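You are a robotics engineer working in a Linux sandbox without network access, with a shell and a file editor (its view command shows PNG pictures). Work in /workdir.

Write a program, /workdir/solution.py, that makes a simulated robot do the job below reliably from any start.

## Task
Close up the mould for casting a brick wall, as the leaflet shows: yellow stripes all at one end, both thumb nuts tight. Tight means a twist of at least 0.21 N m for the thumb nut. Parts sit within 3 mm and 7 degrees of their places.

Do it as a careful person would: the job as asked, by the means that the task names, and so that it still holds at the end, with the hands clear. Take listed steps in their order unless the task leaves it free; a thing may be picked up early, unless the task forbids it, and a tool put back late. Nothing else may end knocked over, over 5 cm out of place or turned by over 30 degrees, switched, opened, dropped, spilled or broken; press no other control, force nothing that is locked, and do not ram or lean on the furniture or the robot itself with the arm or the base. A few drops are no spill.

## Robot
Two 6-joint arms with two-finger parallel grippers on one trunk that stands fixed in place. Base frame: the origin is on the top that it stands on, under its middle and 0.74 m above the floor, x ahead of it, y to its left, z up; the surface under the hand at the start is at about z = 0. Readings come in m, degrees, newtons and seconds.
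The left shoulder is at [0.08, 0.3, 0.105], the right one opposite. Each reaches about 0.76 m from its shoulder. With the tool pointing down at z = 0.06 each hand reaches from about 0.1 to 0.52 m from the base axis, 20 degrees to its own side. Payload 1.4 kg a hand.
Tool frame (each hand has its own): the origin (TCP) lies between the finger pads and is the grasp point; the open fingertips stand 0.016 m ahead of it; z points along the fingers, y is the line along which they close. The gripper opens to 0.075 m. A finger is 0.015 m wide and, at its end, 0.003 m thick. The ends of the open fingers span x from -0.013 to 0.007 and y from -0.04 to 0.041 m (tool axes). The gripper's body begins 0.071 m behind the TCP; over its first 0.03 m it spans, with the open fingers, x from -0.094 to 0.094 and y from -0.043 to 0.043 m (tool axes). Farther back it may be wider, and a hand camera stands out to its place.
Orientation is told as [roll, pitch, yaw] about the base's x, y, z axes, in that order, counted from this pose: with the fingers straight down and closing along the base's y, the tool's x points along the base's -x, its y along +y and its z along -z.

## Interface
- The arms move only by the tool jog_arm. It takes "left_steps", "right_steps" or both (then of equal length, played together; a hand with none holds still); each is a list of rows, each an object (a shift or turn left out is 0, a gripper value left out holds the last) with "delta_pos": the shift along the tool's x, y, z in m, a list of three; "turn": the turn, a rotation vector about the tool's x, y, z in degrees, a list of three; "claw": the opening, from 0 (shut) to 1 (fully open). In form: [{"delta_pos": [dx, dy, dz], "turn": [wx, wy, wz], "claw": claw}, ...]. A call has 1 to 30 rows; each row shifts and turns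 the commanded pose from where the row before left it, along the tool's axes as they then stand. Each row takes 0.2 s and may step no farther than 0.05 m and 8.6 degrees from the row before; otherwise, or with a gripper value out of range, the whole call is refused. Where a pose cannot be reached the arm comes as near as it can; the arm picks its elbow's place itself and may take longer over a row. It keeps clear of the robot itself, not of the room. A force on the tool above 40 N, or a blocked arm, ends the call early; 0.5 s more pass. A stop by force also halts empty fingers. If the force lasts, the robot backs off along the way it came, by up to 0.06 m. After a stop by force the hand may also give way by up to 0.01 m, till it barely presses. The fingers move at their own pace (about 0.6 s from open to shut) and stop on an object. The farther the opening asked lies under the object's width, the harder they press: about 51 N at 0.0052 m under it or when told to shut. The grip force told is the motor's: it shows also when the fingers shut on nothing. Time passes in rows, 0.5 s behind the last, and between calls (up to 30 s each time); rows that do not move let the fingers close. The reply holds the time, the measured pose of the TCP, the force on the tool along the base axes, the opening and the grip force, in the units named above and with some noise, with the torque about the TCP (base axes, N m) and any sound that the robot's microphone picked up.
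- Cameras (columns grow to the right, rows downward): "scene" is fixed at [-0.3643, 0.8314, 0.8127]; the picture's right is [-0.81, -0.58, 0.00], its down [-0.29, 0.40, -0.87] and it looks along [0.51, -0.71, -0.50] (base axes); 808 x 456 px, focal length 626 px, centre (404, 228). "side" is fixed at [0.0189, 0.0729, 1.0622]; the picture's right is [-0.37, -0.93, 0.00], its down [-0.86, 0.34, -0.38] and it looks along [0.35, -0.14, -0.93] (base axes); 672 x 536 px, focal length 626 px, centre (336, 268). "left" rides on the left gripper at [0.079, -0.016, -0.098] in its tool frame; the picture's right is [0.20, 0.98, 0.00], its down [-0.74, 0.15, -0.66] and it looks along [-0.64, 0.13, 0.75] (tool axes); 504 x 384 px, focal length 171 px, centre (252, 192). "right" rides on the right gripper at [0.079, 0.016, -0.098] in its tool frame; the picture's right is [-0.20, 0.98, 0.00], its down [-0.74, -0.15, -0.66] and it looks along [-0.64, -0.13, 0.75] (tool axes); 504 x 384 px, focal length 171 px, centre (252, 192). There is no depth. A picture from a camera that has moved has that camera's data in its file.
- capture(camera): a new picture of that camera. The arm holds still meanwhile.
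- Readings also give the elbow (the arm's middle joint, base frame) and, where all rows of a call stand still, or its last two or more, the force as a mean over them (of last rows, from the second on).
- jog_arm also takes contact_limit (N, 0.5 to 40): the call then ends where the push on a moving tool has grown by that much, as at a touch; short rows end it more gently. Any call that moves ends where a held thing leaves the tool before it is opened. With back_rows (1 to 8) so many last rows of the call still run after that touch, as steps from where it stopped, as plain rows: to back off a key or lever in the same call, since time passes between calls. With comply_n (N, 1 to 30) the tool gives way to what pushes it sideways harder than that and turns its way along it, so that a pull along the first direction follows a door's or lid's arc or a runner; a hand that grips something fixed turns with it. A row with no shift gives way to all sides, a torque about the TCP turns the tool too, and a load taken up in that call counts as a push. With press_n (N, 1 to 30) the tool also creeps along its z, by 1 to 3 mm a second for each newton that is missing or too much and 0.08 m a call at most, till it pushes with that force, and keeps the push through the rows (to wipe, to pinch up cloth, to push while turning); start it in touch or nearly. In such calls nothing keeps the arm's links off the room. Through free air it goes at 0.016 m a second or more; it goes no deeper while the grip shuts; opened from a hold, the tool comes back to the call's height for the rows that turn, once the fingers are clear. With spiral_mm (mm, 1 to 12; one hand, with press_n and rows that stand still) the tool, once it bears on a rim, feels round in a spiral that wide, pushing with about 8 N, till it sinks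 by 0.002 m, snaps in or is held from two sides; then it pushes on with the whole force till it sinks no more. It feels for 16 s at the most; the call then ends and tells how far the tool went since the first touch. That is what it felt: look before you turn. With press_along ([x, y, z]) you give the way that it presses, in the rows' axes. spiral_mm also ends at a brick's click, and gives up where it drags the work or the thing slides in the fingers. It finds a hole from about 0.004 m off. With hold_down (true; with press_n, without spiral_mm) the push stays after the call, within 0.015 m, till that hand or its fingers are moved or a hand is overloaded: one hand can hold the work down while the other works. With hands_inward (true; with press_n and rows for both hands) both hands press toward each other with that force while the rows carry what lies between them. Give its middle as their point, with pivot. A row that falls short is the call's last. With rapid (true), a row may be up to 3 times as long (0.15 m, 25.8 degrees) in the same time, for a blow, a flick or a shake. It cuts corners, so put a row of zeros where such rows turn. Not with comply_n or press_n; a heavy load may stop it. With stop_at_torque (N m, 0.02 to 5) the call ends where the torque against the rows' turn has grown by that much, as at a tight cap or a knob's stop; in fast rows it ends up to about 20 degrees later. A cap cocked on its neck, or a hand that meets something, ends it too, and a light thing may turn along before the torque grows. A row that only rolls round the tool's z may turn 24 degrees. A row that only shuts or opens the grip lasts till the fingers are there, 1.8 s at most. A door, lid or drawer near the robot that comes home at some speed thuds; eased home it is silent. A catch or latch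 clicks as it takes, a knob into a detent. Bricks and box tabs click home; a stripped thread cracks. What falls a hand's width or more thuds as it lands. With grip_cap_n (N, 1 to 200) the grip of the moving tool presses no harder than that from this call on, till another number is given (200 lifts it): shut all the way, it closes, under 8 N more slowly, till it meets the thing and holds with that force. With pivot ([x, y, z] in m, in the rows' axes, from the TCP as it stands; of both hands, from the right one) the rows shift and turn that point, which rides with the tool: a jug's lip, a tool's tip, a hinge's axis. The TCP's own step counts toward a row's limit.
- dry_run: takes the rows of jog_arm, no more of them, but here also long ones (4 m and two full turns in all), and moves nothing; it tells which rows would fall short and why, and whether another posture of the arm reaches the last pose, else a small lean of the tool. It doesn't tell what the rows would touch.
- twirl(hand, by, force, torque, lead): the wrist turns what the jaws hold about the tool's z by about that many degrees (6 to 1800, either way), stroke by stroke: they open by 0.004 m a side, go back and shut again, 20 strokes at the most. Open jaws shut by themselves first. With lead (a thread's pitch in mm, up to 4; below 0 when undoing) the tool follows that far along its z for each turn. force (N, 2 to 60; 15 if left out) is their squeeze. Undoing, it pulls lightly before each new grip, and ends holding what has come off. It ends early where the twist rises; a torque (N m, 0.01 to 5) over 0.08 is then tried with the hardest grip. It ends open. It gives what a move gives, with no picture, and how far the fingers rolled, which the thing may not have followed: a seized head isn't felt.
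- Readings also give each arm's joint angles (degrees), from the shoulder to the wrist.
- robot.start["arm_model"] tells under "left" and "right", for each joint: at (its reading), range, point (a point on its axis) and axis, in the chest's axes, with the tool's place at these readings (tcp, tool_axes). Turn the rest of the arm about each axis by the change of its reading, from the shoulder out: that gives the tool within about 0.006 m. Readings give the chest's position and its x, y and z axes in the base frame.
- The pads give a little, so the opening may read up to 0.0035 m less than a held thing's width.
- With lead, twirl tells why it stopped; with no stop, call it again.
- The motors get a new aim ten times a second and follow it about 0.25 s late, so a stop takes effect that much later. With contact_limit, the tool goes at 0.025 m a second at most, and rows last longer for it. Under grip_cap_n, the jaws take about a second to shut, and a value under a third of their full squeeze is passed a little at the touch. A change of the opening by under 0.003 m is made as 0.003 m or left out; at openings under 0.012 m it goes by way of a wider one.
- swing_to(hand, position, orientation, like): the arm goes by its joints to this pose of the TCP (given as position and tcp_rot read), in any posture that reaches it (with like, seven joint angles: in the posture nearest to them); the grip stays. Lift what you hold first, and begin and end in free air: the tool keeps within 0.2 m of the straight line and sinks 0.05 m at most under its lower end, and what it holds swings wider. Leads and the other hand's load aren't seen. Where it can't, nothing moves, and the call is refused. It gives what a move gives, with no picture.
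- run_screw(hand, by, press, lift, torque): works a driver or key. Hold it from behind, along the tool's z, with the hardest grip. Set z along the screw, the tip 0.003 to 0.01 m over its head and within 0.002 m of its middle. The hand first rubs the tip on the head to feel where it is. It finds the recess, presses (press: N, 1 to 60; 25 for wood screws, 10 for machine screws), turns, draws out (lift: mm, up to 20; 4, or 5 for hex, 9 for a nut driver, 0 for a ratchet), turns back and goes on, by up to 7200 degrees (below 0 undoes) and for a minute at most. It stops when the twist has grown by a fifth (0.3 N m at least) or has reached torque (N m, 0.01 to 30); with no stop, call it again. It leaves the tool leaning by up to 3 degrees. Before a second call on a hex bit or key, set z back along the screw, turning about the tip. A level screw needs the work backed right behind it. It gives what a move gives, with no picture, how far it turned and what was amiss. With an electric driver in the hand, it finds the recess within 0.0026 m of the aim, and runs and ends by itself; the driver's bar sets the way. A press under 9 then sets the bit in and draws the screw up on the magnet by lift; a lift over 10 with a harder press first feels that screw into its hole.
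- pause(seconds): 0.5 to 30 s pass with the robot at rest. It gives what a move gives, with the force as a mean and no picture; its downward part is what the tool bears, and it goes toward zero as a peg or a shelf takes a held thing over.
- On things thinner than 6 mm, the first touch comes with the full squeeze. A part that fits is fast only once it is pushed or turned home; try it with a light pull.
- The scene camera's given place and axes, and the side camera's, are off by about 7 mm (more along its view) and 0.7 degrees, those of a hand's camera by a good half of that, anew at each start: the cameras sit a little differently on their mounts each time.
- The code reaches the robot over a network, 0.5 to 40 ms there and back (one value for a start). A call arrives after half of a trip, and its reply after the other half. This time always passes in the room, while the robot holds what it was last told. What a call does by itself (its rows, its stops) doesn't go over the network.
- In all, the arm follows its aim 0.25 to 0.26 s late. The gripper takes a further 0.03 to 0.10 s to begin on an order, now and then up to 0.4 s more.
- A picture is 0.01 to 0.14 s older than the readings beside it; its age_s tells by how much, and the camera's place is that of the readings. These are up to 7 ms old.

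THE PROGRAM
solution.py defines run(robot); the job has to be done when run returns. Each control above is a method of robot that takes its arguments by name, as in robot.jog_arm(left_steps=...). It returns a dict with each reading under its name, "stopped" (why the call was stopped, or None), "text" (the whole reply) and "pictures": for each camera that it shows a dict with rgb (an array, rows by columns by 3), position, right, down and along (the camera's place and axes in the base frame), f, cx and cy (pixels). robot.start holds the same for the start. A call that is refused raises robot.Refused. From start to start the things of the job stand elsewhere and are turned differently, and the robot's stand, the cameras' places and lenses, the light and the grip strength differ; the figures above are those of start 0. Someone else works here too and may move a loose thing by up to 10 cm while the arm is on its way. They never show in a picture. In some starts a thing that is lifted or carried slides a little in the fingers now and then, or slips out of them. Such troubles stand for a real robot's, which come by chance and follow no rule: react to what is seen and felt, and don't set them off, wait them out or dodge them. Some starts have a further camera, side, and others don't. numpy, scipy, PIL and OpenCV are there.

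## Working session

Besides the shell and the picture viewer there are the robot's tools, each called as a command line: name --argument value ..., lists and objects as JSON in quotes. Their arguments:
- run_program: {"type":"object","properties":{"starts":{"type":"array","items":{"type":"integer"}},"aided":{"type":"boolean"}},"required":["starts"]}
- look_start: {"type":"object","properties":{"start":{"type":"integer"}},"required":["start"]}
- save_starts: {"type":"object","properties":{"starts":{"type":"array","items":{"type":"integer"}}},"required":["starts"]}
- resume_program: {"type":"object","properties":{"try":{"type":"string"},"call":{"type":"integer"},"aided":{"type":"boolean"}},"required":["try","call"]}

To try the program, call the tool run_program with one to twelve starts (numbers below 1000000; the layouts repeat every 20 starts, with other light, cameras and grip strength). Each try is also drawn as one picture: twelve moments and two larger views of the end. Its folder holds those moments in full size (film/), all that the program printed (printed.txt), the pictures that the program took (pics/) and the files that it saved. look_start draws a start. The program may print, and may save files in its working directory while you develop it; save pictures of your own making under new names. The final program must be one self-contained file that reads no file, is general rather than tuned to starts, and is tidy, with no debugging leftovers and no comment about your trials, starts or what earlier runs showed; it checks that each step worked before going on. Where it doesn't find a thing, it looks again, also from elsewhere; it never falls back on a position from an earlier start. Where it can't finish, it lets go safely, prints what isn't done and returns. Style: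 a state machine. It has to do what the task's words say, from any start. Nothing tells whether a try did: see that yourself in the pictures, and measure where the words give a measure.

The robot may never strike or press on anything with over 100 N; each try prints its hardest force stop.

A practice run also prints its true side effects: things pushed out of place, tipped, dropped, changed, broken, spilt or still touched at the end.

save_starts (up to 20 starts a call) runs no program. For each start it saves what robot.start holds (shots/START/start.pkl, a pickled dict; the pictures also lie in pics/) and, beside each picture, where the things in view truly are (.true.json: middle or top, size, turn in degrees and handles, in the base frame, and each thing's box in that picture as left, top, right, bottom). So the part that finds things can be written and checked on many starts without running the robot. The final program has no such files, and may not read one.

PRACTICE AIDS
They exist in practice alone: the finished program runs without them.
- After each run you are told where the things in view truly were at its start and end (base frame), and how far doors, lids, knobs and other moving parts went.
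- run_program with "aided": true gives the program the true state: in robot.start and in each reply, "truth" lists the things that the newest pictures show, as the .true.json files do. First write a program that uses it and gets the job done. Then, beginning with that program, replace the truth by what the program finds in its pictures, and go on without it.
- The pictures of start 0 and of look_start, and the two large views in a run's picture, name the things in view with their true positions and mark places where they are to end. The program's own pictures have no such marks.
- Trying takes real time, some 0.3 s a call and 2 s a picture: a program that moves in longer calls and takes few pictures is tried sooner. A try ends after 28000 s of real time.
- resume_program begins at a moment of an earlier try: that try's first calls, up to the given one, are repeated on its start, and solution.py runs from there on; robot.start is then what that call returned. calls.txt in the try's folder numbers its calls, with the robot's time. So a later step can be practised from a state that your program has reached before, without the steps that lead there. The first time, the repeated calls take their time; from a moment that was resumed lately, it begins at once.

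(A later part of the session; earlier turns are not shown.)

```bash
cd /workdir && cat src/f_finding.py dev/wrap.py dev/lg.sh dev/ck.py dev/x_spiral.py
```

```text
from e_planning import *


# ---------------------------------------------------------------------------
# Finding the parts: colour says roughly where, edges say exactly.
# ---------------------------------------------------------------------------

# Ranges of redness, blueness, lightness and lightness over the surroundings.
ANY = (-9, 9)
COLOURS = {"steel": ((-0.25, -0.03), (0.09, 0.27), (-0.4, 9), ANY),
           "pink": ((0.17, 0.7), (0.02, 0.35), (-1.0, 9), ANY),
           "blue": ((-9, -0.15), (0.23, 9), ANY, ANY),
           "wood": ((-0.02, 0.3), (-0.6, -0.11), (-0.15, 9), ANY),
           "yellow": ((-0.1, 0.2), (-9, -0.45), (-0.25, 9), ANY),
           "white": ((-0.22, 0.0), (0.02, 0.22), (0.15, 9), (0.1, 9)),
           "green": ((-9, -0.25), (-9, -0.1), ANY, ANY),
           "orange": ((0.33, 1.0), (-9, -0.33), ANY, ANY),
           "black": ((-0.15, 0.35), (-0.14, 0.25), (-9, -0.35), (-9, -0.25)),
           "brass": ((0.0, 0.42), (-9, -0.6), (-9, 0.1), ANY),
           "mint": ((-0.45, -0.17), (-0.17, 0.2), ANY, ANY),
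           "red": ((0.7, 9), (-0.4, 9), ANY, ANY),
           "paper": ((-0.2, 0.05), (0.0, 0.25), (0.2, 9), ANY)}
ON_TABLE = np.array([0.01, 0.01, 1e-5, 1e-4, 1e-4, 0.3])


def coloured(view, colour, pixels):
    low, high = np.array(COLOURS[colour], np.float32).T
    tints = sample(view.tints, pixels)
    return np.clip(np.minimum(tints - low, high - tints).min(-1) / 0.06 + 0.5, 0, 1)


def unhidden(view, points, things, margin=1.0 * MM):
    """Which points are in the picture, and behind neither the hand nor one of the things."""
    mask = sample(view.free, np.round(view.project(points)[0]))
    seen = mask > 0
    screens = [(thing.pose, thing.kind.screens, margin) for thing in things
               if (norm(thing.middle - points) < thing.kind.radius + 0.15).any()]
    if (mask == 2).any():
        screens.append((view.pose @ view.hand[0], view.hand[1], 1.2 * MM))
    for pose, solids, grown in screens:
        local = carry(inverse(pose), np.vstack([view.eye, points]))
        for solid in solids:
            seen &= ~solid.hides(local[0], local[1:], grown)
    return seen


def edges_facing(view, thing):
    """Points on the thing's edges that face the camera, and the edges' normals in the picture."""
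    edges, eye = thing.kind.edges, carry(inverse(thing.pose), [view.eye])[0]
    one, other = (((eye - edges[:, :3]) * edges[:, k:k + 3]).sum(1) > 0 for k in (6, 9))
    edges = edges[np.where(edges[:, 12] > 0, one != other, one | other)]
    for solid in thing.kind.screens:
        edges = edges[~solid.hides(eye, edges[:, :3], -0.3 * MM)]
    points = carry(thing.pose, edges[:, :3])
    along = view.project(points + edges[:, 3:6] @ thing.pose[:3, :3].T * MM)[0] - view.project(points)[0]
    return points, unit(along) @ [[0, 1], [-1, 0]], norm(along)


def seen_edges(view, thing, others):
    """The edge points that the picture shows, each with its normal and its worth for a fit."""
    points, normals, length = edges_facing(view, thing)
    seen = unhidden(view, points, [other for other in others if other is not thing])
    points, normals, length = points[seen], normals[seen], length[seen]
    pixels = view.project(points)[0]
    crowded = np.zeros(len(points), bool)
    a, b = cKDTree(pixels).query_pairs(3.0, output_type="ndarray").T
    side_by_side = (np.abs((normals[a] * normals[b]).sum(1)) > 0.9) & (norm(points[a] - points[b]) > 1.6 * MM)
    side_by_side &= np.abs(((pixels[a] - pixels[b]) * normals[a]).sum(1)) > 0.4 * norm(pixels[a] - pixels[b])
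    crowded[a[side_by_side]] = crowded[b[side_by_side]] = True
    return points, normals, np.minimum(length, 1) * np.where(crowded, 0.15, 1)


def steps_across(view, pixels, normals, reach):
    """Where the colour steps along each normal, and how surely each place is an edge of that direction."""
    offsets = np.arange(-reach, reach + 0.01, 0.5)
    gx, gy = (sample(part, pixels[:, None] + offsets[:, None] * normals[:, None]) for part in view.gradient)
    nx, ny = normals.T[..., None, None]
    across, along = norm(gx * nx + gy * ny), norm(gy * nx - gx * ny)[:, 1:-1]
    before, here, after = across[:, :-2], across[:, 1:-1], across[:, 2:]
    peak = (here >= before) & (here > after) & (here > 1.5 * along)
    places = offsets[1:-1] + 0.25 * (after - before) / np.maximum(2 * here - before - after, 1e-6)
    sure = peak * here ** 2 / (here ** 2 + 6.0 ** 2) * np.sqrt(here / (across.max(1, keepdims=True) + 1e-6))
    return np.where(peak, places, 99), sure


def fit(views, group, others, frame, doubt, scales=(2.5, 1.5, 1.0, 0.6, 0.5)):
    """Move a rigid group of things onto their edges in the pictures.

    doubt says how far it may shift and turn, in the given frame.
    Returns the share of the edges that were found, and the doubt that is left.
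    """
    total, knowledge, found, expected = np.zeros(6), np.eye(6), 0, 0
    for round_, scale in enumerate(scales):
        if round_ % 3 == 0:
            sights = [(view, thing, carry(inverse(thing.pose), points), normals, worth)
                      for view in views for thing in group
                      for points, normals, worth in [seen_edges(view, thing, [*others, *group])] if len(points)]
        knowledge, pull, found, expected = np.diag(doubt ** -2), -total / doubt ** 2, 0, 0
        for view, thing, points, normals, worth in sights:
            points = carry(thing.pose, points)
            places, sure = steps_across(view, view.project(points)[0], normals, 2 * scale + 1)
            weight = sure * soft_weight(places, scale)
            best = np.arange(len(points)), weight.argmax(1)
            slope = view.slopes(points, normals) @ frame[:3, :3]
            slope = np.c_[slope, np.cross(carry(inverse(frame), points), slope)]
            weighted = slope.T * weight[best] * worth / 0.5 ** 2
            knowledge, pull = knowledge + weighted @ slope, pull + weighted @ places[best]
            found += (np.minimum(2 * sure * soft_weight(places, 1.5), 1).max(1) * worth).sum()
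            expected += worth.sum()
        step = np.linalg.solve(knowledge, pull) * (1.4 if round_ < len(scales) - 1 else 1)
        total += step
        for thing in group:
            thing.pose = frame @ motion(step) @ inverse(frame) @ thing.pose
    return found / (expected + 3), np.sqrt(np.diag(np.linalg.inv(knowledge)))


def upper_points(kind):
    """Points well inside the thing's outline."""
    points = part_beads(kind)[:, :3]
    if kind.radius > 0.05:
        points = points[np.abs(points[:, 0]) < kind.size[0] / 2 - 0.018]
        return points[::len(points) // 40 + 1] * [1, 1, 0] + UP * kind.solids[0].high[0, 2]
    solid = kind.solids[0]
    return solid.middle + 0.65 * (solid.corners[::len(solid.low) // 4] - solid.middle)


def evidence(views, thing, others, shifts=np.zeros((1, 3))):
    """How well edges, colour and stripe agree with the thing at its pose and at shifted ones; each from 0 to 1."""
    kind = thing.kind
    patches = [(kind.colour, upper_points(kind))]
    if kind.stripe:
        patches.append(("yellow", spaced([kind.stripe, -0.02, 0], [kind.stripe, 0.02, 0], 0.005) + patches[0][1][0] * UP))
    sums, counts = np.zeros((3, len(shifts))), np.full((3, 1), 1e-6)
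    for view in views:
        points, normals, length = edges_facing(view, thing)
        seen = np.flatnonzero(unhidden(view, points, others))
        seen = seen[::len(seen) // 120 + 1]
        doubled = np.c_[normals[:, 0] ** 2 - normals[:, 1] ** 2, 2 * normals.prod(1)] * np.minimum(length, 1)[:, None]
        sums[0] += (sample(view.grain, view.project(points[seen] + shifts[:, None])[0]) * doubled[seen]).sum((1, 2))
        counts[0] += norm(doubled[seen]).sum() + 1
        for row, (colour, points) in enumerate(patches, 1):
            points = carry(thing.pose, points)
            points = points[unhidden(view, points, others)]
            sums[row] += coloured(view, colour, view.project(points + shifts[:, None])[0]).sum(1)
            counts[row] += len(points)
    return sums / counts


def merit(agreement):
    return agreement[0] + 0.3 * agreement[1] + 0.3 * agreement[2]


def nearest_views(views, spot, others, count):
    seeing = [view for view in views if unhidden(view, spot[None], others)[0]]
    return sorted(seeing, key=lambda view: norm(view.eye - spot) ** 1.5 / np.sqrt(view.eye[2]))[:count]


def square_of_shifts(reach, gap):
    steps = spaced(-reach, reach, gap)
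    return np.array(list(itertools.product(steps, steps, [0])))


def search(views, kind, poses, others, reach):
    """The thing that best explains the pictures near one of the poses, and its merit."""
    shifts, trials = square_of_shifts(reach, max(reach / 5, 1.5 * MM)), []
    for pose in poses:
        merits = merit(evidence(views[:4], Thing(kind, pose), others, shifts))
        trials.append((merits.max(), shift(*shifts[merits.argmax()]) @ pose))
    results = []
    for _, pose in sorted(trials, key=lambda trial: -trial[0])[:3]:
        thing = Thing(kind, pose)
        slide_to_edges(views, thing, others)
        results.append((merit(evidence(views, thing, others))[0] - 0.06 * (tilt_of(pose) > 0.1), thing))
    return max(results, key=lambda result: result[0])[::-1]


def slide_to_edges(views, thing, others):
    """Fit a thing that lies on the table, where it can only slide and spin."""
    return fit(views, [thing], others, shift(*thing.middle), ON_TABLE)


def ways_to_lie(kind):
    """The poses that a thing can come to rest in with its middle over the origin; upright first."""
    turns = [np.eye(4)]
    if kind.topples:
        slope = 0.0
        if kind.period == 0:
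            rims = norm(kind.corners[:, :2]), kind.corners[:, 2]
            angles = np.arange(0, 40) * DEG
            heights = [np.max(rims[0] * np.cos(a) - (rims[1] - 0.6 * kind.size[2]) * np.sin(a)) for a in angles]
            slope = angles[np.argmin(heights)]
        turns += [turn(1, np.pi / 2 - slope)] + [turn(0, np.pi / 2)] * (kind.period == np.pi)
    if kind in (NUT, CUP, RISER):
        turns.append(turn(1, np.pi))
    return [shift(*-carry(way, [kind.middle])[0, :2], kind.rest - carry(way, kind.corners)[:, 2].min()) @ way
            for way in turns]


def poses_near(kind, spot, yaw):
    if kind.radius > 0.05:
        return flat(*spot[:2], yaw + np.array([-3, -1.5, 0, 1.5, 3]) * DEG, spot[2])
    poses = []
    for way in ways_to_lie(kind):
        span = (np.pi if kind.period else 2 * np.pi) if 0.1 < tilt_of(way) < 3 else kind.period
        poses += list(flat(*spot[:2], np.arange(0, span + 1e-3 * (span == 0), 15 * DEG)) @ way)
    return poses


def colour_map(views, colour, spots, others):
    """How much of the pictures' weight says that each spot has this colour."""
    votes, weights = np.zeros(spots.shape[:2]), np.zeros(spots.shape[:2])
    for view in views:
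        free = view.free * (1 - view.robot)
        for thing in others:
            view.paint(free, carry(thing.pose, thing.kind.solids[0].corners), 0, 1)
        pixels, distance = view.project(spots)[0], norm(spots - view.eye)
        weight = (sample(free, pixels) == 1) * view.eye[2] * 0.2 ** 2 / distance ** 3
        votes += weight * coloured(view, colour, pixels)
        weights += weight
    return np.float32(votes / (weights + 0.03))


def footprint_filter(length, width, x, yaw, gap, radius):
    """Weights that favour a colour on an oblong and not round it."""
    steps = np.arange(-round(radius / gap), round(radius / gap) + 1) * gap
    along = steps[:, None] * np.cos(yaw) + steps * np.sin(yaw) - x
    across = steps * np.cos(yaw) - steps[:, None] * np.sin(yaw)
    outside = np.maximum(np.abs(along) - length / 2, np.abs(across) - width / 2)
    inside, ring = outside < 0, (outside > 0.002) & (outside < 0.012)
    return np.float32(inside / inside.sum() - 0.8 * ring / ring.sum())


def likely_places(views, kind, others, span, height):
    """Places and yaws where the colour suggests a thing of this kind, the likeliest first."""
    large = kind.radius > 0.05
    gap = 3 * MM if large else 2 * MM
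    x, y = (np.arange(low, high, gap) for low, high in span.T)
    spots = np.stack(np.broadcast_arrays(x[:, None], y, height), -1)
    body = colour_map(views, kind.colour, spots, others)
    stripe = colour_map(views, "yellow", spots, others) if kind.stripe else None
    yaws = np.arange(0, kind.period, 4 * DEG) if large else [0]
    length, width = kind.size[:2] if large else [0.85 * kind.size[0]] * 2
    scores = []
    for yaw in yaws:
        shape = yaw, gap, kind.radius + 0.014
        scores.append(cv2.filter2D(body, -1, footprint_filter(length, width, 0, *shape), borderType=0))
        if kind.stripe:
            scores[-1] += 0.7 * cv2.filter2D(stripe, -1, footprint_filter(0.008, width, kind.stripe, *shape), borderType=0)
    best, which = np.max(scores, 0), np.argmax(scores, 0)
    while best.max() > 0.06:
        at = np.unravel_index(best.argmax(), best.shape)
        yield spots[at] * [1, 1, 0], yaws[which[at]], best[at]
        best[norm(spots - spots[at]) < 0.018] = 0


def find(views, kind, others, count, span=WORK_SPAN):
    """The likeliest things of a kind that the pictures show besides the others, each with its merit."""
    height = kind.rest + kind.solids[0].high[0, 2] if kind.radius > 0.05 or kind is WINDOW else 0.6 * kind.size[2]
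    results = []
    for spot, yaw, score in itertools.islice(likely_places(views, kind, others, span, height), 2 + 2 * count):
        close = nearest_views(views, spot + UP * height, others, 7)
        if close:
            thing, worth = search(close, kind, poses_near(kind, spot + UP * kind.rest, yaw), others, 0.0075)
            results.append((thing, worth + 0.3 * min(score, 0.5)))
    chosen = []
    for thing, worth in sorted(results, key=lambda result: -result[1]):
        if all(norm(thing.middle - other.middle) > 0.015 for other in [*others, *(other for other, _ in chosen)]):
            chosen.append((thing, worth))
    return chosen


def find_leaflet(views, others):
    """The leaflet stands along the far edge of the mat."""
    views = sorted(views, key=lambda view: -unhidden(view, carry(LEAFLET_PLACE, LEAFLET.edges[::10, :3]), []).sum())[:12]
    shifts, trials = square_of_shifts(0.03, 0.002) * [1, 1.6, 0], []
    for pose in LEAFLET_PLACE @ turn(2, np.arange(-5, 6) * DEG):
        edges = evidence(views, Thing(LEAFLET, pose), others, shifts)[0]
        trials.append((edges.max(), Thing(LEAFLET, shift(*shifts[edges.argmax()]) @ pose)))
    worth, leaflet = max(trials, key=lambda trial: trial[0])
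    slide_to_edges(views, leaflet, others)
    return leaflet if worth > 0.3 else None
import pickle, time, traceback, os, sys, io, glob, builtins
np.set_printoptions(suppress=True,linewidth=200,precision=1,floatmode='fixed',sign='-')
MD=np.array([1000]*3+[1/DEG]*3)
RESUME=None; STOP=None; START=None; SHOW=0
LOG=open('log.txt','w',buffering=1) if os.path.basename(os.getcwd())!='dev' else sys.stdout
def print(*a,**k): builtins.print(*a,file=LOG,**k)
class Spy:
    def __init__(s, robot):
        s.robot=robot; s.start=robot.start; s.Refused=robot.Refused; s.n=0; s.t=0; s.truths=[]
    def __getattr__(s,name):
        f=getattr(s.robot,name)
        def call(**k):
            r=f(**k); s.n+=1; s.t=r.get('time_s',s.t)
            if name=='capture':
                p=r['pictures'][k['camera']]; os.makedirs('im',exist_ok=True); p['path']=os.path.abspath(f'im/{s.n}.png')
                if r.get('truth'): s.truths.append((s.n,r['truth']))
            if r.get('stopped'): print('   [stop]',s.n,name,r['stopped'])
            for l in r['text'].split('\n'):
                if 'sound' in l.lower() or 'heard' in l.lower(): print('   [sound]',s.n,l)
            return r
        return call
_vi=View.__init__
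def _init(s,p,pose):
    _vi(s,p,pose); s.path=p.get('path')
    if s.path: cv2.imwrite(s.path,np.uint8(np.round(s.rgb)))
View.__init__=_init
def _get(s):
    d={k:v for k,v in s.__dict__.items() if k not in('rgb','logs','lines','gradient','grain','tints')}
    for k in('free','robot'): d[k]=cv2.imencode('.png',d[k])[1]
    return d
def _set(s,d):
    s.__dict__.update(d); s.rgb=cv2.imread(s.path)
    for k in('free','robot'): s.__dict__[k]=cv2.imdecode(d[k],0)
View.__getstate__=_get; View.__setstate__=_set
ALLK={k.name:k for k in globals().values() if isinstance(k,Kind)}
class Pk(pickle.Pickler):
    def persistent_id(s,o):
        if isinstance(o,Spy): return 'robot'
        if isinstance(o,Kind): return o.name
        if isinstance(o,type) and globals().get(o.__name__) is o and o.__name__[0].isupper() and o is not Rotation: return 'c:'+o.__name__
        if isinstance(o,dict) and 'pictures' in o: return pickle.dumps({k:v for k,v in o.items() if k not in('pictures','truth','text')})
        if isinstance(o,dict) and 'rgb' in o and 'cx' in o: return pickle.dumps(dict(o,rgb=None))
class Up(pickle.Unpickler):
    robot=None
    def persistent_load(s,i):
        if isinstance(i,bytes): i=pickle.loads(i); return dict(i,rgb=np.zeros((384,504,3),np.uint8)) if 'rgb' in i else i
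        return s.robot if i=='robot' else globals()[i[2:]] if i[:2]=='c:' else ALLK[i]
def save(o,name):
    with open(name,'wb') as f: Pk(f).dump(o)
def restore(name,robot=None):
    u=Up(open(name,'rb')); u.robot=robot; return u.load()
class Done(BaseException): pass
def checkpoint(job,state):
    os.makedirs('ck',exist_ok=True); n=job.robot.n
    save((job,state.__name__),f'ck/{n}.pkl'); print(f'[{n} {job.robot.t:.0f}s] {state.__name__}')
    if STOP and STOP(job,state.__name__): raise Done
def note(view,tag,things,*a):
    os.makedirs('nt',exist_ok=True); n=os.path.basename(view.path)[:-4]
    save((view,tag,things),f'nt/{n}.pkl'); print(' ',n,tag,*a)
NAMES={'mould clamp base':BASE,'lower mould half':LOWER,'upper mould half':UPPER,'plywood clamp plate':PLATE,'window core':WINDOW,'door core':DOOR,'round vent core':VENT,'pressure collar':COLLAR,'thumb nut':NUT,'air riser':RISER,'pouring cup':CUP}
def truth(job,thing):
    if not job.robot.truths: return ''
    o=np.round((-job.place.stand[:3,3]-[.235,.185,0])/.05)*.05*[1,1,0]+[.235,.185,0]
    L=[t for t in job.robot.truths[-1][1] if NAMES.get(t['name']) is thing.kind]
    if not L: return '-'
    t=min(L,key=lambda t:norm(t['centre']-o-thing.middle))
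    return f"T{(t['centre']-o-thing.middle)*1000} {t['tilt']}"
def run(robot):
    robot=Spy(robot); t0=time.time()
    try:
        if RESUME:
            robot.n=RESUME[1]; job,name=restore(glob.glob(f'/workdir/runs/{RESUME[0]}*/ck/{RESUME[1]}.pkl')[0],robot)
        else: job,name=Job(robot),'calibrate'
        if START: START(job)
        else: job.work(getattr(job,name))
    except Done: pass
    except Exception: print(traceback.format_exc()); builtins.print(traceback.format_exc()[-200:])
    pickle.dump(robot.truths,open('truths.pkl','wb'))
    print('END',robot.n,'calls',robot.t,'s; real',round(time.time()-t0))
#!/bin/bash
# usage: lg.sh run [grep pattern]
for d in /workdir/runs/$1*; do echo "## $(basename $d)"; grep -v '^\[[0-9]* [0-9]*s\]\|^    \|^  File' $d/log.txt | sed 's/  */ /g; s/\[ /[/g; s/-0\.0/0/g; s/\b0\.0\b/0/g; s/\b0\././g' | grep -E "${2:-.}" | cut -c1-${W:-170}; done
import sys,glob,re,os,subprocess
_s=''
for f in sorted(glob.glob('/workdir/src/[a-z]_*.py')): _s+=re.sub(r'^from [a-z]_\w+ import \*\n','',open(f).read(),flags=re.M)+'\n'
open('/tmp/all.py','w').write(_s+open('/workdir/dev/wrap.py').read()); os.chdir('/workdir/dev')
exec(compile(open('/tmp/all.py').read(),'/tmp/all.py','exec'))
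np.set_printoptions(precision=2)
def R(run): return sorted(glob.glob(f'/workdir/runs/{run}*'))[0]
def job_at(run,n): return restore(f'{R(run)}/ck/{n}.pkl')[0]
def nt(run,n): return restore(f'{R(run)}/nt/{n}.pkl')
def show(name,im): cv2.imwrite(f'/workdir/v/{name}.png',np.ascontiguousarray(im[...,::-1]))
def grid(ims,cols):
    h=max(i.shape[0] for i in ims); w=max(i.shape[1] for i in ims)
    ims=[np.pad(i,((0,h-i.shape[0]),(0,w-i.shape[1]),(0,0))) for i in ims]; ims+=[ims[0]*0]*(-len(ims)%cols)
    return np.vstack([np.hstack(ims[i:i+cols]) for i in range(0,len(ims),cols)])
def overlay(v,things,size=400,pad=12,others=(),dots=True,label='',box=None):
    if box is None:
        c=v.project(carry(things[0].pose,things[0].kind.corners))[0]; box=np.r_[c.min(0)-pad,c.max(0)+pad]
    x0,y0,x1,y1=np.clip(box,[0,0,4,4],[500,380,504,384]).astype(int); k=size/max(x1-x0,y1-y0,1)
    im=cv2.resize(np.uint8(v.rgb[y0:y1,x0:x1]),None,fx=k,fy=k,interpolation=cv2.INTER_CUBIC)
    for i,t in enumerate(things if dots else []):
        for q in (v.project(seen_edges(v,t,[*things,*others])[0])[0]-[x0,y0]+.5)*k-.5:
            if 0<=q[0]<im.shape[1]-1 and 0<=q[1]<im.shape[0]-1: cv2.circle(im,(int(round(q[0])),int(round(q[1]))),int(k>5),(0,255,255) if i==0 else (255,0,255),-1)
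    cv2.putText(im,label,(2,12),0,.45,(255,255,0),1); return im
def notes(run,ns,cols=4,**k): show('a',grid([overlay(v,T,label=f'{n} {tag}',**k) for n in ns for v,tag,T in [nt(run,n)]],cols))
def org(s): return np.r_[np.array({2:(0,-.3),3:(-.05,-.25),5:(0,-.2),6:(0,-.1),7:(-.05,0),9:(0,-.05),13:(-.1,-.1),15:(-.05,-.1),16:(-.1,0),19:(0,-.2)}.get(s%20,(0,0)))+[.235,.185],0]
def START(j):
    a=j.arm; seat=j.seat
    j.place.of_kind(LOWER)[0].pose=j.place.of_kind(BASE)[0].pose@shift(z=.009)
    v,_,(t,)=restore(glob.glob('/workdir/runs/014*/nt/239.pkl')[0]); a.held.pose=inverse(v.pose@inverse(a.mount))@t.pose
    off=lambda:step_of(inverse(nearest_alike(WINDOW,j.seat_pose(seat),a.load.pose))@a.load.pose)*MD
    def look():
        v=j.place.look(a); st=j.stack; fit([v],st,[a.load],st[0].pose,ON_TABLE*[.1,.1,1,1,1,.02]); note(v,'x',[a.load,*st],off(),[(t['centre'],t['tilt'],t['foot_top_z']) for t in j.robot.truths[-1][1] if t['name'][:3]=='win'][:1])
    a.shots=2
    for dx,dy in ((0,0),(2,0),(0,-2),(-1.5,1.5),(3,2)):
        a.slide(j.aim_for(.008),.004); a.slide(shift(dx*MM,dy*MM)@j.aim_for(.004),.002); look()
        t=j.robot.t; a.play([a.aim]*3,press_n=5,spiral_mm=4); print(round(j.robot.t-t,1),a.reply['text'][:330].replace('\n',' ') if dx==dy==0 else a.reply['text'].split('\n')[0][:300],a.force); look()
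```

run_program --starts '[106,101]' --aided true

```text
start 106: the program ran to its end; ended at 365 s after 353 calls; force stops 0; side effects: none; picture: runs/017_start106/film.png
truly, at the start (base frame, m): mould clamp base middle [0.293, -0.234, 0.04], turned -89.0 degrees; lower mould half middle [0.142, -0.079, 0.009], turned -74.0 degrees; window core middle [0.283, 0.003, 0.013], turned 30.0 degrees; door core middle [0.37, -0.138, 0.013], turned -11.0 degrees; window core middle [0.173, 0.033, 0.013], turned -41.0 degrees; round vent core middle [0.225, -0.223, 0.013], turned -146.0 degrees; upper mould half middle [0.435, 0.014, 0.008], turned -98.0 degrees; plywood clamp plate middle [0.43, -0.225, 0.015], turned -90.0 degrees; pressure collar middle [0.132, -0.381, 0.005], turned -165.0 degrees; pressure collar middle [0.195, -0.38, 0.005], turned -16.0 degrees; pouring cup middle [0.359, -0.44, 0.018], turned -17.0 degrees; air riser middle [0.219, -0.18, 0.019], turned -175.0 degrees; air riser middle [0.346, -0.485, 0.019], turned -70.0 degrees; thumb nut middle [0.293, -0.393, 0.008], turned -113.0 degrees; thumb nut middle [0.303, -0.466, 0.008], turned -24.0 degrees; slate roof middle [0.43, 0.235, 0.026], turned -90.0 degrees
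truly, at the end (base frame, m): mould clamp base middle [0.293, -0.234, 0.04], turned -89.0 degrees; lower mould half middle [0.293, -0.235, 0.018], turned -89.0 degrees; window core middle [0.297, -0.255, 0.027], turned 91.0 degrees; door core middle [0.29, -0.227, 0.027], turned 91.0 degrees; window core middle [0.296, -0.198, 0.027], turned -89.0 degrees; round vent core middle [0.3, -0.278, 0.027], turned 138.0 degrees; upper mould half middle [0.39, 0.049, 0.008], turned -96.0 degrees; plywood clamp plate middle [0.293, -0.234, 0.044], turned -89.0 degrees; pressure collar middle [0.132, -0.381, 0.005], turned -165.0 degrees; pressure collar middle [0.195, -0.38, 0.005], turned -16.0 degrees; pouring cup middle [0.359, -0.44, 0.018], turned -17.0 degrees; air riser middle [0.219, -0.18, 0.019], turned -175.0 degrees; air riser middle [0.346, -0.485, 0.019], turned -70.0 degrees; thumb nut middle [0.293, -0.393, 0.008], turned -113.0 degrees; thumb nut middle [0.303, -0.466, 0.008], turned -24.0 degrees; grooved timber post middle [0.26, 0.273, 0.041], turned -90.0 degrees
  return _methods._mean(a, axis=axis, dtype=dtype,
  ret = ret.dtype.type(ret / rcount)
solution.py:621: RuntimeWarning: invalid value encountered in scalar divide
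  view.stats = close.sum(), np.sqrt(np.mean(error[close] ** 2)), close.sum() / usable.sum(), spread[:3].max() * 1000  # dbg
         ~~~~~~~~^^^^^^^^^^^^^^^^^^^
  File "solution.py", line 1814, in work
    state = state()
  File "solution.py", line 1676, in choose
    raise Trouble("no grasp")
<run_path>.Trouble: no grasp

start 101: the program ran to its end; ended at 528 s after 380 calls; force stops 0; side effects: wm nut0 is still touched; picture: runs/017_start101/film.png
truly, at the start (base frame, m): mould clamp base middle [0.308, -0.109, 0.04], turned -85.0 degrees; lower mould half middle [0.264, 0.063, 0.009], turned 177.0 degrees; window core middle [0.124, -0.094, 0.013], turned -8.0 degrees; door core middle [0.089, 0.099, 0.013], turned 150.0 degrees; window core middle [0.271, 0.216, 0.013], turned -81.0 degrees; round vent core middle [0.308, 0.144, 0.013], turned -50.0 degrees; upper mould half middle [0.457, 0.1, 0.008], turned -68.0 degrees; plywood clamp plate middle [0.43, -0.125, 0.015], turned -90.0 degrees; pressure collar middle [0.205, -0.066, 0.005], turned 132.0 degrees; pressure collar middle [0.138, -0.216, 0.005], turned 129.0 degrees; pouring cup middle [0.495, -0.036, 0.018], turned 127.0 degrees; air riser middle [0.475, -0.363, 0.019], turned 119.0 degrees; air riser middle [0.368, -0.338, 0.019], turned 135.0 degrees; thumb nut middle [0.31, -0.275, 0.008], turned 89.0 degrees; thumb nut middle [0.293, -0.417, 0.008], turned -100.0 degrees; slate roof middle [0.43, 0.335, 0.026], turned -90.0 degrees
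truly, at the end (base frame, m): mould clamp base middle [0.308, -0.109, 0.04], turned -85.0 degrees; lower mould half middle [0.308, -0.109, 0.018], turned -85.0 degrees; window core middle [0.309, -0.073, 0.027], turned -84.0 degrees; door core middle [0.304, -0.101, 0.027], turned -84.0 degrees; window core middle [0.314, -0.129, 0.027], turned -84.0 degrees; round vent core middle [0.318, -0.151, 0.027], turned 127.0 degrees; upper mould half middle [0.308, -0.108, 0.035], turned -84.0 degrees; plywood clamp plate middle [0.309, -0.109, 0.048], turned -85.0 degrees; pressure collar middle [0.317, -0.205, 0.058], turned 86.0 degrees; pressure collar middle [0.299, -0.014, 0.058], turned 77.0 degrees; pouring cup middle [0.495, -0.036, 0.018], turned 127.0 degrees; air riser middle [0.368, -0.338, 0.019], turned 135.0 degrees; thumb nut middle [0.3, -0.014, 0.089], turned 54.0 degrees; thumb nut middle [0.293, -0.417, 0.008], turned -100.0 degrees; grooved timber post middle [0.26, 0.325, 0.041], turned -90.0 degrees; grooved timber post middle [0.26, 0.373, 0.041], turned -90.0 degrees
  return _methods._mean(a, axis=axis, dtype=dtype,
  ret = ret.dtype.type(ret / rcount)
solution.py:621: RuntimeWarning: invalid value encountered in scalar divide
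  view.stats = close.sum(), np.sqrt(np.mean(error[close] ** 2)), close.sum() / usable.sum(), spread[:3].max() * 1000  # dbg
```

```bash
cd /workdir && bash dev/lg.sh 017
```

```text
## 017_start101
grain right .44280374 1
grain left 2.1597583 4
 confirm window core [-111.0 -278.2 12.5] .71 .78
 confirm window core [35.6 31.0 12.5] .72 .75
missing []
== lower mould half right .5 lean 8 
 130 approach .97 1.41 [0 -.1 0] T[.4 -.2 0] 0
 at grasp [-1.0 .2 -2.8 .1 -.2 .2]
 133 grip .94 w54.5 tw-.1 [.1 -.1] [1.2 .4 23.3]
 136 sight .94 .90 [.3 -.5] [-.3 -.5 1.1 -.1 -.1 0] [-.4 -1.0 33.9 .1 .1 -.1] T[.5 -.7 .1] 0
 138 sight .94 .90 [-.2 .2] [-.3 -.5 1.6 -.2 -.1 0] [-.7 -.2 6.2 0 .1 -.1] T[-.2 -.3 -.2] 0
 140 sight .84 .90 [0 .2] [-.3 -.8 1.2 -.2 -.3 0] [0 .6 5.6 -.1 .1 .2] T[.1 -.9 .4] 0
 first [.3 -.4 .7 -.1 .1 .2] [0 .4 1.1]
 down [.2 -.6 .3 -.1 .2 .2] [.5 .8 3.3]
 143 sight .95 .90 [0 -.4] [-.5 -.4 1.1 -.2 .5 0] [.3 -.3 .6 0 -.5 .1] T[0 -.1 .5] 1
 147 released .95 [0 -.1 0 0 0 .2] T[-.3 -.4 1.0] 1
== window core right .9 lean 0 
 150 approach .85 .47 [0 .3 0] T[-.1 -1.1 .5] 0
 at grasp [1.2 .1 .1 .1 .2 .3]
 153 grip .78 w15.2 tw-.2 [.4 .5] [-3.2 .3 27.6]
 156 sight .91 .72 [0 -.4] [.1 .3 .1 0 -.1 0] [.8 .3 29.8 -.2 -.3 .3] T[-.6 -.7 -.3] 0
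 158 sight .89 .81 [0 .2] [.1 .2 .2 0 -.1 0] [-.5 -.4 10.0 -.3 -.3 0] T[-.3 -1.0 .5] 0
 first [-1.4 .1 6.9 .2 .1 0] [1.9 1.1 10.2]
 [stop] 160 jog_arm stopped in row 3 (right hand): it sank and bears again, or is held from two sides; the commanded pose is now the measured one
 spiral [.1 .4 .1 .2 .3 -.3] [1.4 -.1 5.4]
 down [.3 .2 -.2 .3 .3 -.4] [1.5 .4 6.0]
 162 sight .93 .85 [-.1 .2] [.1 .4 .1 0 0 0] [.4 -.2 -.3 .3 .4 -.5] T[-.3 -.4 -.2] 0
 166 released .68 [.3 -.3 0 0 0 -1.4] T[.1 -.4 .5] 0
== vent core right 2.3 lean 15 
 169 approach .68 1.06 [0 -.6 0] T[-.1 0 .5] 0
 at grasp [.1 -.6 .2 .1 -.1 -.2]
 172 grip .80 w11.5 tw0.0 [1.2 .9] [-4.9 .4 28.3]
 176 sight .97 .81 [-.1 .2] [.1 -.2 0 0 0 0] [.7 -1.1 28.4 -.6 .3 0] T[1.0 0 .2] 1
 178 sight .97 .83 [0 -.1] [-.1 0 -.1 0 0 0] [-1.2 1.4 11.0 .2 -.1 0] T[.2 -.7 -.5] 0
 180 sight .97 .80 [0 0] [.1 -.2 0 0 -.1 0] [1.0 1.6 9.6 .2 -.3 0] T[1.1 -.5 -.1] 0
 first [-.1 1.7 6.5 .5 .3 0] [.1 .3 4.9]
 [stop] 182 jog_arm stopped in row 3 (right hand): it sank and bears again, or is held from two sides; the commanded pose is now the measured one
 spiral [.9 1.6 .3 .7 .5 0] [-.8 1.9 5.3]
 down [.8 1.9 -.1 .8 .5 0] [.4 1.7 5.0]
 184 sight .97 .73 [.1 0] [.1 -.2 0 0 0 0] [1.2 .8 .2 .9 .5 0] T[.8 -.4 .3] 1
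 188 released .62 [.8 .7 0 0 0 0] T[.2 -.6 .5] 0
== window core left 4.3 lean 0 relay
 195 approach .79 .80 [0 -.2 0] T[.4 .2 .5] 0
 at grasp [-.1 .1 1.8 0 .2 -.2]
 201 grip .81 w15.2 tw0.2 [.2 -.2] [-1.1 -.2 25.6]
== window core right 1.0 lean 0 
 216 approach .78 .61 [-1.2 1.1 0] T[0 -.3 .5] 0
 at grasp [-.5 .6 .9 -.2 .4 -.4]
 219 grip .87 w15.2 tw0.3 [-.1 0] [-1.1 -.1 26.8]
 222 sight .97 .82 [.3 -.2] [-.3 .2 0 0 -.1 0] [-.8 1.1 30.4 .4 -.1 -.2] T[-.2 -1.0 .1] 0
 224 sight .97 .74 [-.2 -.1] [.1 .1 0 0 .1 0] [-.6 -.9 9.4 -.3 0 0] T[.5 -.1 .1] 0
 226 sight .97 .78 [0 0] [-.4 .2 -.1 0 -.1 0] [1.1 .4 10.1 .1 -.2 0] T[-.1 -.4 -.5] 0
 first [-.3 -.3 3.7 .1 -.1 -.1] [-2.0 0 -.7]
 down [-.4 .1 0 .1 -.1 0] [.5 1.3 5.2]
 229 sight .95 .77 [0 0] [.2 .3 .1 0 0 0] [-.8 -.5 .2 -.1 0 0] T[.7 -.4 -.7] 0
 233 released .67 [-.3 -.4 0 0 0 -.9] T[.1 -.7 .5] 0
== door core right 1.2 lean 0 
 236 approach .90 1.04 [.7 -.6 0] T[-.5 -.2 .5] 0
 at grasp [.3 -1.0 -.8 .2 -.1 -.1]
 239 grip .90 w26.9 tw-.3 [-1.1 -1.6] [-.9 .1 28.5]
 242 sight .94 .89 [.1 -.4] [-.2 0 0 0 -.1 0] [-1.2 -1.5 30.4 -.1 -.1 .1] T[0 -.9 1.1] 1
 244 sight .92 .84 [-.2 0] [.1 -.1 -.1 .1 .2 0] [.6 -.2 10.8 .2 -.4 0] T[-.1 -1.3 .7] 1
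 first [.5 -.2 5.8 .3 .2 -.2] [-.2 1.9 9.4]
 [stop] 246 jog_arm stopped in row 3 (right hand): it sank and bears again, or is held from two sides; the commanded pose is now the measured one
 spiral [-1.5 -.7 -.8 .4 .2 .1] [.2 1.0 5.2]
 down [-1.7 -.6 -.8 .4 .3 .1] [-.6 -.1 1.1]
 248 sight .89 .84 [0 0] [-.3 0 -.2 0 0 0] [-1.0 0 -.9 .3 .5 -.1] T[-.1 -1.7 1.4] 0
 252 released .74 [.1 -.3 0 0 0 0] T[-.1 -.8 .5] 0
== upper mould half left .6 lean 15 
 259 approach .93 1.40 [0 -.1 0] T[.2 -.5 0] 0
 at grasp [.5 -.6 .9 .1 .1 .3]
 265 grip .94 w54.5 tw-.2 [-.7 -.3] [1.3 -.4 19.9]
 271 sight .86 .94 [.2 .1] [-.5 .6 -.1 .1 -.1 0] [-.9 -1.7 20.1 -.1 -.1 -.2] T[.4 -.2 -.1] 0
 276 sight .85 .94 [0 0] [-.2 .3 .4 .1 -.1 0] [.4 -.7 16.6 -.1 -.1 -.2] T[.3 0 .4] 0
 281 sight .89 .93 [-.1 -.1] [-.4 -.3 .5 .1 -.1 0] [.3 .1 11.4 -.1 .3 .2] T[.5 0 .7] 0
 first [.1 -.3 8.5 -.1 .1 .2] [1.1 -2.5 -.2]
 down [-.5 -.4 3.1 -.1 .1 .2] [2.3 -3.3 -.3]
 down [-.7 -.9 -.8 -.1 0 .2] [1.1 -2.4 -.2]
 288 sight .90 .92 [.1 0] [-.2 .5 .5 .1 -.1 0] [-.8 -.8 -.2 -.1 -.1 .2] T[.4 -.1 .2] 0
 295 released .87 [-1.0 -.6 0 0 0 .4] T[.3 -.1 0] 0
== clamp plate right .3 lean 8 
 299 approach .99 1.46 [0 -.1 0] T[-.4 -.4 0] 0
 at grasp [-.9 -1.3 -.3 0 .3 -.2]
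 302 grip .98 w53.1 tw0.0 [1.3 .6] [-.5 0 17.7]
 305 sight .93 .92 [0 0] [.3 .3 -.3 .1 0 0] [1.0 -.6 46.5 .1 .3 .2] T[0 -.1 .6] 0
 307 sight .93 .96 [0 0] [.1 0 -.2 .1 .1 0] [.7 -.4 40.3 -.2 0 -.1] T[-.2 -.4 -.3] 0
 309 sight .93 .95 [0 0] [.6 .1 0 .1 .1 .1] [1.2 .2 39.4 0 -.1 -.2] T[.1 0 -.4] 0
 first [-.2 .8 33.5 .2 0 -.1] [-.3 -.1 -.5]
 down [-.4 .7 28.8 .2 0 -.1] [.7 -.6 -.6]
 down [-.3 .7 23.0 .1 -.1 -.1] [-1.3 -1.7 -2.2]
 down [-.1 .4 17.6 .1 -.1 -.1] [.6 -.1 -.3]
 down [.2 .4 12.3 .1 0 -.2] [.8 1.6 .4]
 down [.2 1.2 6.9 .2 0 -.3] [.7 .9 0]
 down [.5 1.6 2.2 .1 0 -.3] [.1 -.3 -.5]
 down [.1 1.4 -.1 0 -.1 -.3] [1.2 1.3 4.0]
 318 sight .86 .97 [-.1 .2] [.3 .1 0 .1 0 0] [-.2 .6 .1 .1 0 -.1] T[-.1 -.7 -.1] 0
 322 released .95 [-.2 .7 0 0 0 -.1] T[-.2 -.8 0] 0
== collar right .6 lean 8 
 325 approach .88 1.06 [0 .1 0] T[.3 -.9 0] 0
 at grasp [.9 -.7 -.4 .4 -.1 0]
 328 grip .64 w20.7 tw0 [-.2 -1.1] [-4.3 .7 19.1]
 331 sight .93 .63 [0 .2] [.8 -.2 .3 0 .1 0] [-.6 -.9 35.4 -.1 -.4 0] T[-.4 -.4 .6] 0
 333 sight .95 .61 [.1 0] [.4 0 .2 0 .1 0] [-.5 -1.7 29.6 0 .4 0] T[.2 .1 .4] 1
 335 sight .95 .60 [0 0] [.6 -.3 .2 0 .1 0] [.1 1.2 31.0 .3 .1 0] T[.3 .3 1.0] 1
 first [.7 -.5 23.2 0 0 0] [.5 .8 .8]
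 down [.8 -.9 17.1 .1 0 0] [.5 -.7 .1]
 down [1.1 -.7 11.3 .3 .1 0] [1.4 .4 .7]
 down [1.6 -.4 5.5 .3 .1 0] [-.1 .8 -.5]
 down [.6 -.9 1.6 .2 .4 0] [1.2 -.1 5.6]
 down [-.1 -.9 .5 .5 .8 0] [1.6 .9 1.1]
 342 sight .94 .61 [0 -.1] [.5 -.3 .1 0 .1 0] [.3 -.9 1.1 .5 .8 0] T[.1 -.4 -.1] 1
 346 released .69 [0 -1.0 0 0 0 0] T[.3 -1.1 0] 0
== collar right .3 lean 8 
 349 approach .95 1.11 [0 -.3 0] T[.1 -.4 0] 0
 at grasp [-.7 -.6 -.9 -.2 -.2 -.5]
 352 grip .84 w19.3 tw0.0 [.8 -.2] [.1 .1 20.1]
 355 sight .95 .80 [0 -.5] [-.2 .1 0 0 0 0] [-1.1 -1.3 37.2 .1 .1 0] T[.4 -.2 .8] 0
 357 sight .93 .84 [0 0] [-.2 .2 .1 0 0 0] [-.3 .1 30.6 .2 0 0] T[-.2 -.2 .5] 0
 first [-.8 -1.1 21.9 -.4 0 0] [.1 0 1.0]
 down [-1.6 -.8 16.4 -.3 0 0] [.5 .7 1.1]
 down [-1.6 -.8 10.2 -.3 0 0] [.4 -.7 .6]
 down [-1.6 -.9 3.8 -.3 0 0] [.9 -.6 .5]
 down [-1.5 -.8 2.1 -.1 -.1 0] [1.4 -1.1 13.3]
 363 sight .93 .85 [-.1 0] [-.1 .4 .1 0 0 0] [-.3 -.7 2.5 0 -.1 0] T[-.5 .1 .5] 0
 367 released .81 [-.2 -.8 0 0 0 0] T[.5 -.7 0] 0
== thumb nut right .4 lean 15 
 370 approach .91 .95 [0 -.3 0] T[.6 -.2 .5] 0
 at grasp [-1.6 -.8 -.8 .1 -.4 .2]
 373 grip .91 w28.5 tw0.0 [-.5 .1] [2.7 0 22.6]
 376 sight .91 .92 [.1 0] [.1 0 .2 0 .1 0] [-1.5 -2.2 26.4 -.2 .4 0] T[-.1 -.1 .1] 0
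 378 sight .91 .89 [-.1 -.1] [.6 .3 .4 0 .1 0] [1.0 .2 20.1 0 -.2 0] T[-.4 -.6 -.6] 0
 380 sight .91 .89 [-.1 0] [.5 .4 .4 -.1 .1 0] [.8 .2 18.8 .1 -.2 0] T[-.2 -.7 -.3] 0
END 380 calls 528.0 s; real 490
## 017_start106
grain right 1.6881323 3
grain left .75628597 1
 confirm window core [-62.1 -52.0 12.5] .51 .61
missing []
== lower mould half right .1 lean 0 
 133 approach .93 1.41 [0 .2 0] T[.4 -.3 0] 0
 at grasp [-1.1 -.8 .3 .2 -.2 -.4]
 138 grip .88 w54.5 tw0.7 [.3 0] [.3 -.2 20.6]
 143 sight .90 .86 [-.1 -1.1] [-.1 .3 1.1 0 0 .1] [-.4 -2.5 32.6 -.5 .1 0] T[-.3 -.8 .4] 0
 147 sight .93 .85 [.2 1.0] [0 -.2 1.1 -.1 -.2 .1] [-.1 -.3 6.7 0 .5 .2] T[.3 -.6 .3] 0
 first [.1 0 -.6 .1 .3 -.2] [.5 1.4 3.4]
 down [.4 .1 -.7 0 .3 -.2] [-.6 1.9 4.1]
 152 sight .95 .87 [0 .3] [-.1 -.4 1.2 -.1 -.1 .2] [.4 .1 -.5 .1 .3 -.1] T[0 -.4 .5] 0
 158 released .89 [.2 .1 0 0 0 -.1] T[-.2 -.3 0] 0
== window core right .9 lean 0 
 163 approach .66 .44 [-.1 .4 0] T[.2 -.4 .5] 0
 at grasp [-.3 -1.0 -.7 -.2 0 0]
 168 grip .67 w15.1 tw0.0 [.9 -.1] [-2.3 -.7 27.7]
 173 sight .83 .63 [-.5 .1] [-.2 -.3 -.2 0 .1 0] [-.8 -1.9 32.5 -.1 -.1 0] T[-.4 -.5 0] 0
 177 sight .85 .70 [.1 0] [.2 -.3 0 0 .1 0] [-.4 .1 9.4 -.2 -.1 -.1] T[.1 -.5 -.9] 0
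 first [-.3 -.1 2.7 .1 .1 -.1] [.3 0 .2]
 down [-.2 -.3 -.4 .1 .1 -.1] [2.0 .2 10.8]
 182 sight .84 .75 [-.1 0] [-.2 -.3 -.1 0 0 0] [.2 .1 .1 0 -.1 .1] T[-.4 -.5 -.6] 0
 188 released .71 [-.1 .6 0 0 0 -1.9] T[-.1 -1.0 .5] 0
== vent core right 1.0 lean 0 
 193 approach .79 1.01 [-.1 .1 0] T[.3 -.9 .5] 0
 at grasp [.2 -.1 -.1 .1 -.1 .2]
 198 grip .58 w11.3 tw0 [-.8 .6] [-2.1 .2 27.8]
 203 sight .84 .40 [.1 -.1] [.2 -.2 .1 0 0 0] [-.5 -1.4 28.7 -.1 0 0] T[.1 -1.1 -.2] 0
 207 sight .84 .44 [.1 0] [.6 .1 .2 0 .1 0] [.1 -.5 11.0 .2 0 0] T[-.1 -2.0 -.5] 0
 first [-.5 0 6.3 -.3 0 0] [1.0 1.5 10.2]
 [stop] 209 jog_arm stopped in row 3 (right hand): it sank and bears again, or is held from two sides; the commanded pose is now the measured one
 spiral [-.7 .4 -.1 -.5 .4 0] [.3 .6 5.5]
 down [-.6 .6 -.5 -.5 .3 0] [1.8 -.1 6.6]
 213 sight .83 .28 [0 -.1] [0 -.1 0 0 0 0] [-.3 1.4 -.4 -.3 .3 0] T[-.6 -1.2 -.1] 0
 219 released .70 [.2 .3 0 0 0 0] T[.2 -.3 .5] 0
== window core right 1.0 lean 0 
 224 approach .57 .65 [.2 0 0] T[-.2 -.6 .5] 0
 at grasp [.3 -1.1 1.0 .3 .1 .4]
 229 grip .47 w15.1 tw-.4 [1.4 -.9] [-3.2 -.3 27.3]
 234 sight .97 .68 [.1 -.2] [.7 .1 .2 0 .2 0] [-.3 .8 28.4 .2 -.2 -.4] T[-.5 -.8 .1] 0
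 238 sight .95 .56 [0 -.1] [.3 .1 .2 0 0 0] [.4 -.3 9.8 .3 -.4 -.1] T[-.6 -1.4 -.3] 0
 first [-.3 .8 6.0 -.4 .4 .1] [-.2 3.0 17.0]
 [stop] 240 jog_arm stopped in row 3 (right hand): it sank and bears again, or is held from two sides; the commanded pose is now the measured one
 spiral [1.5 -.1 .5 -1.5 .8 .7] [.1 .9 5.2]
 down [1.4 -.1 0 -1.5 .8 .7] [.3 .9 6.3]
 244 sight .93 .68 [.1 -.2] [.3 -.2 .1 0 0 0] [.9 -.2 .1 -1.6 .8 .7] T[-.2 -.8 .4] 2
 250 released .67 [-.2 0 0 0 0 .3] T[-.4 -.9 .5] 0
== door core right 1.0 lean 0 
 255 approach .73 .90 [-.1 0 0] T[0 -.7 .5] 0
 at grasp [1.1 -.1 -1.1 .3 0 .4]
 260 grip .82 w27.0 tw0.0 [.2 .1] [-2.9 -.2 29.3]
 265 sight .92 .53 [0 -.2] [.5 0 .2 0 .2 0] [2.3 -1.4 29.1 -.4 .1 -.7] T[.4 -.4 -.6] 1
 269 sight .89 .77 [-.2 0] [1.3 .1 .5 0 .4 0] [.2 -.3 10.0 .3 -.2 .5] T[-.3 -.7 .5] 0
 first [.6 .7 1.7 .2 -.3 0] [-2.1 -1.0 .8]
 down [1.2 .6 -.7 .2 -.3 0] [0 .9 8.1]
 274 sight .90 .62 [.1 0] [.7 .2 .3 0 0 0] [-.6 -.1 0 .3 0 .2] T[.4 -.4 -.5] 0
 280 released .69 [.1 -.1 0 0 0 .3] T[.1 -.8 .5] 0
== upper mould half right .2 lean 8 
 285 approach .08 01 [.5 -.8 0] T[-46.1 36.0 0] 0
 at grasp [1.6 .7 -6.9 -.2 .3 -.1]
 290 grip .15 w0.0 tw-.1 [-2.7 .3] [6.2 -.1 27.0]
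 295 sight .95 .17 [-.1 0] [0 -.4 0 0 .1 -.2] [2.9 -1.0 22.7 .5 -.5 .6] T[98.0 286.0 -49.6] 0
 299 sight .96 .15 [0 -.2] [0 .4 0 0 0 .2] [.1 -.4 14.2 -.1 -.1 -.5] T[97.4 283.3 -41.2] 0
 303 sight .96 .21 [.1 0] [0 -.5 -.1 0 .1 -.2] [.3 1.1 14.2 0 -.1 .3] T[95.9 283.5 -41.1] 0
 first [-.9 -.4 8.4 -.3 .1 .4] [-.9 -.5 .2]
 down [-1.9 .1 3.2 -.2 .2 .5] [-.2 -1.4 -.2]
 down [-2.4 1.0 -.3 -.2 .2 .4] [-.7 -.5 .8]
 309 sight .96 .11 [0 .1] [0 .2 0 0 0 .1] [-2.0 .3 -.1 -.3 .2 0] T[96.6 281.2 -26.9] 0
 315 released .36 [2.1 -.4 0 0 0 .3] T[97.2 284.6 -27.0] 0
== clamp plate right .1 lean 0 
 320 approach .99 1.46 [.2 0 0] T[-.5 -.4 0] 0
 at grasp [-.4 .6 -.9 -.2 -.1 -.1]
 325 grip .96 w53.1 tw0 [-1.0 .1] [-2.4 0 18.5]
 330 sight .00 .90 [0 0] [-.3 -.7 .1 .1 -.1 0] [-1.6 .2 44.1 .2 .2 -.3] T[-.1 -.4 .9] 0
 334 sight .91 .89 [-.5 0] [-.1 -.2 .3 0 0 0] [-.5 -.5 40.4 -.3 0 0] T[-.1 -1.2 .6] 1
 338 sight .93 .92 [0 0] [.2 -.4 .5 0 0 0] [.6 -.4 39.6 .1 -.1 0] T[-.1 -.2 .4] 0
 first [1.6 .9 33.9 0 0 -.1] [.2 .2 -.8]
 down [2.5 .7 28.3 .1 .1 -.2] [-.7 1.4 -.4]
 down [2.6 .6 21.7 0 .5 -.4] [.6 1.8 -.5]
 down [2.5 .8 16.6 -.2 1.0 -.4] [-.2 .4 .2]
 down [2.4 1.3 12.0 -.3 1.4 -.5] [-.2 3.1 5.7]
 down [2.5 .9 11.2 -.3 1.7 -.6] [-2.2 4.3 18.9]
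 347 sight .88 .96 [.2 -.1] [-.3 -.4 0 .1 1.5 0] [1.4 .6 12.8 -.1 .2 -.1] T[.6 -.3 .2] 0
 353 released .63 [1.9 .3 0 0 0 -.4] T[-.1 1.0 -4.0] 0
== collar left inf lean 82 
Traceback (most recent call last):
<run_path>.Trouble: no grasp
END 353 calls 365.4 s; real 361
```

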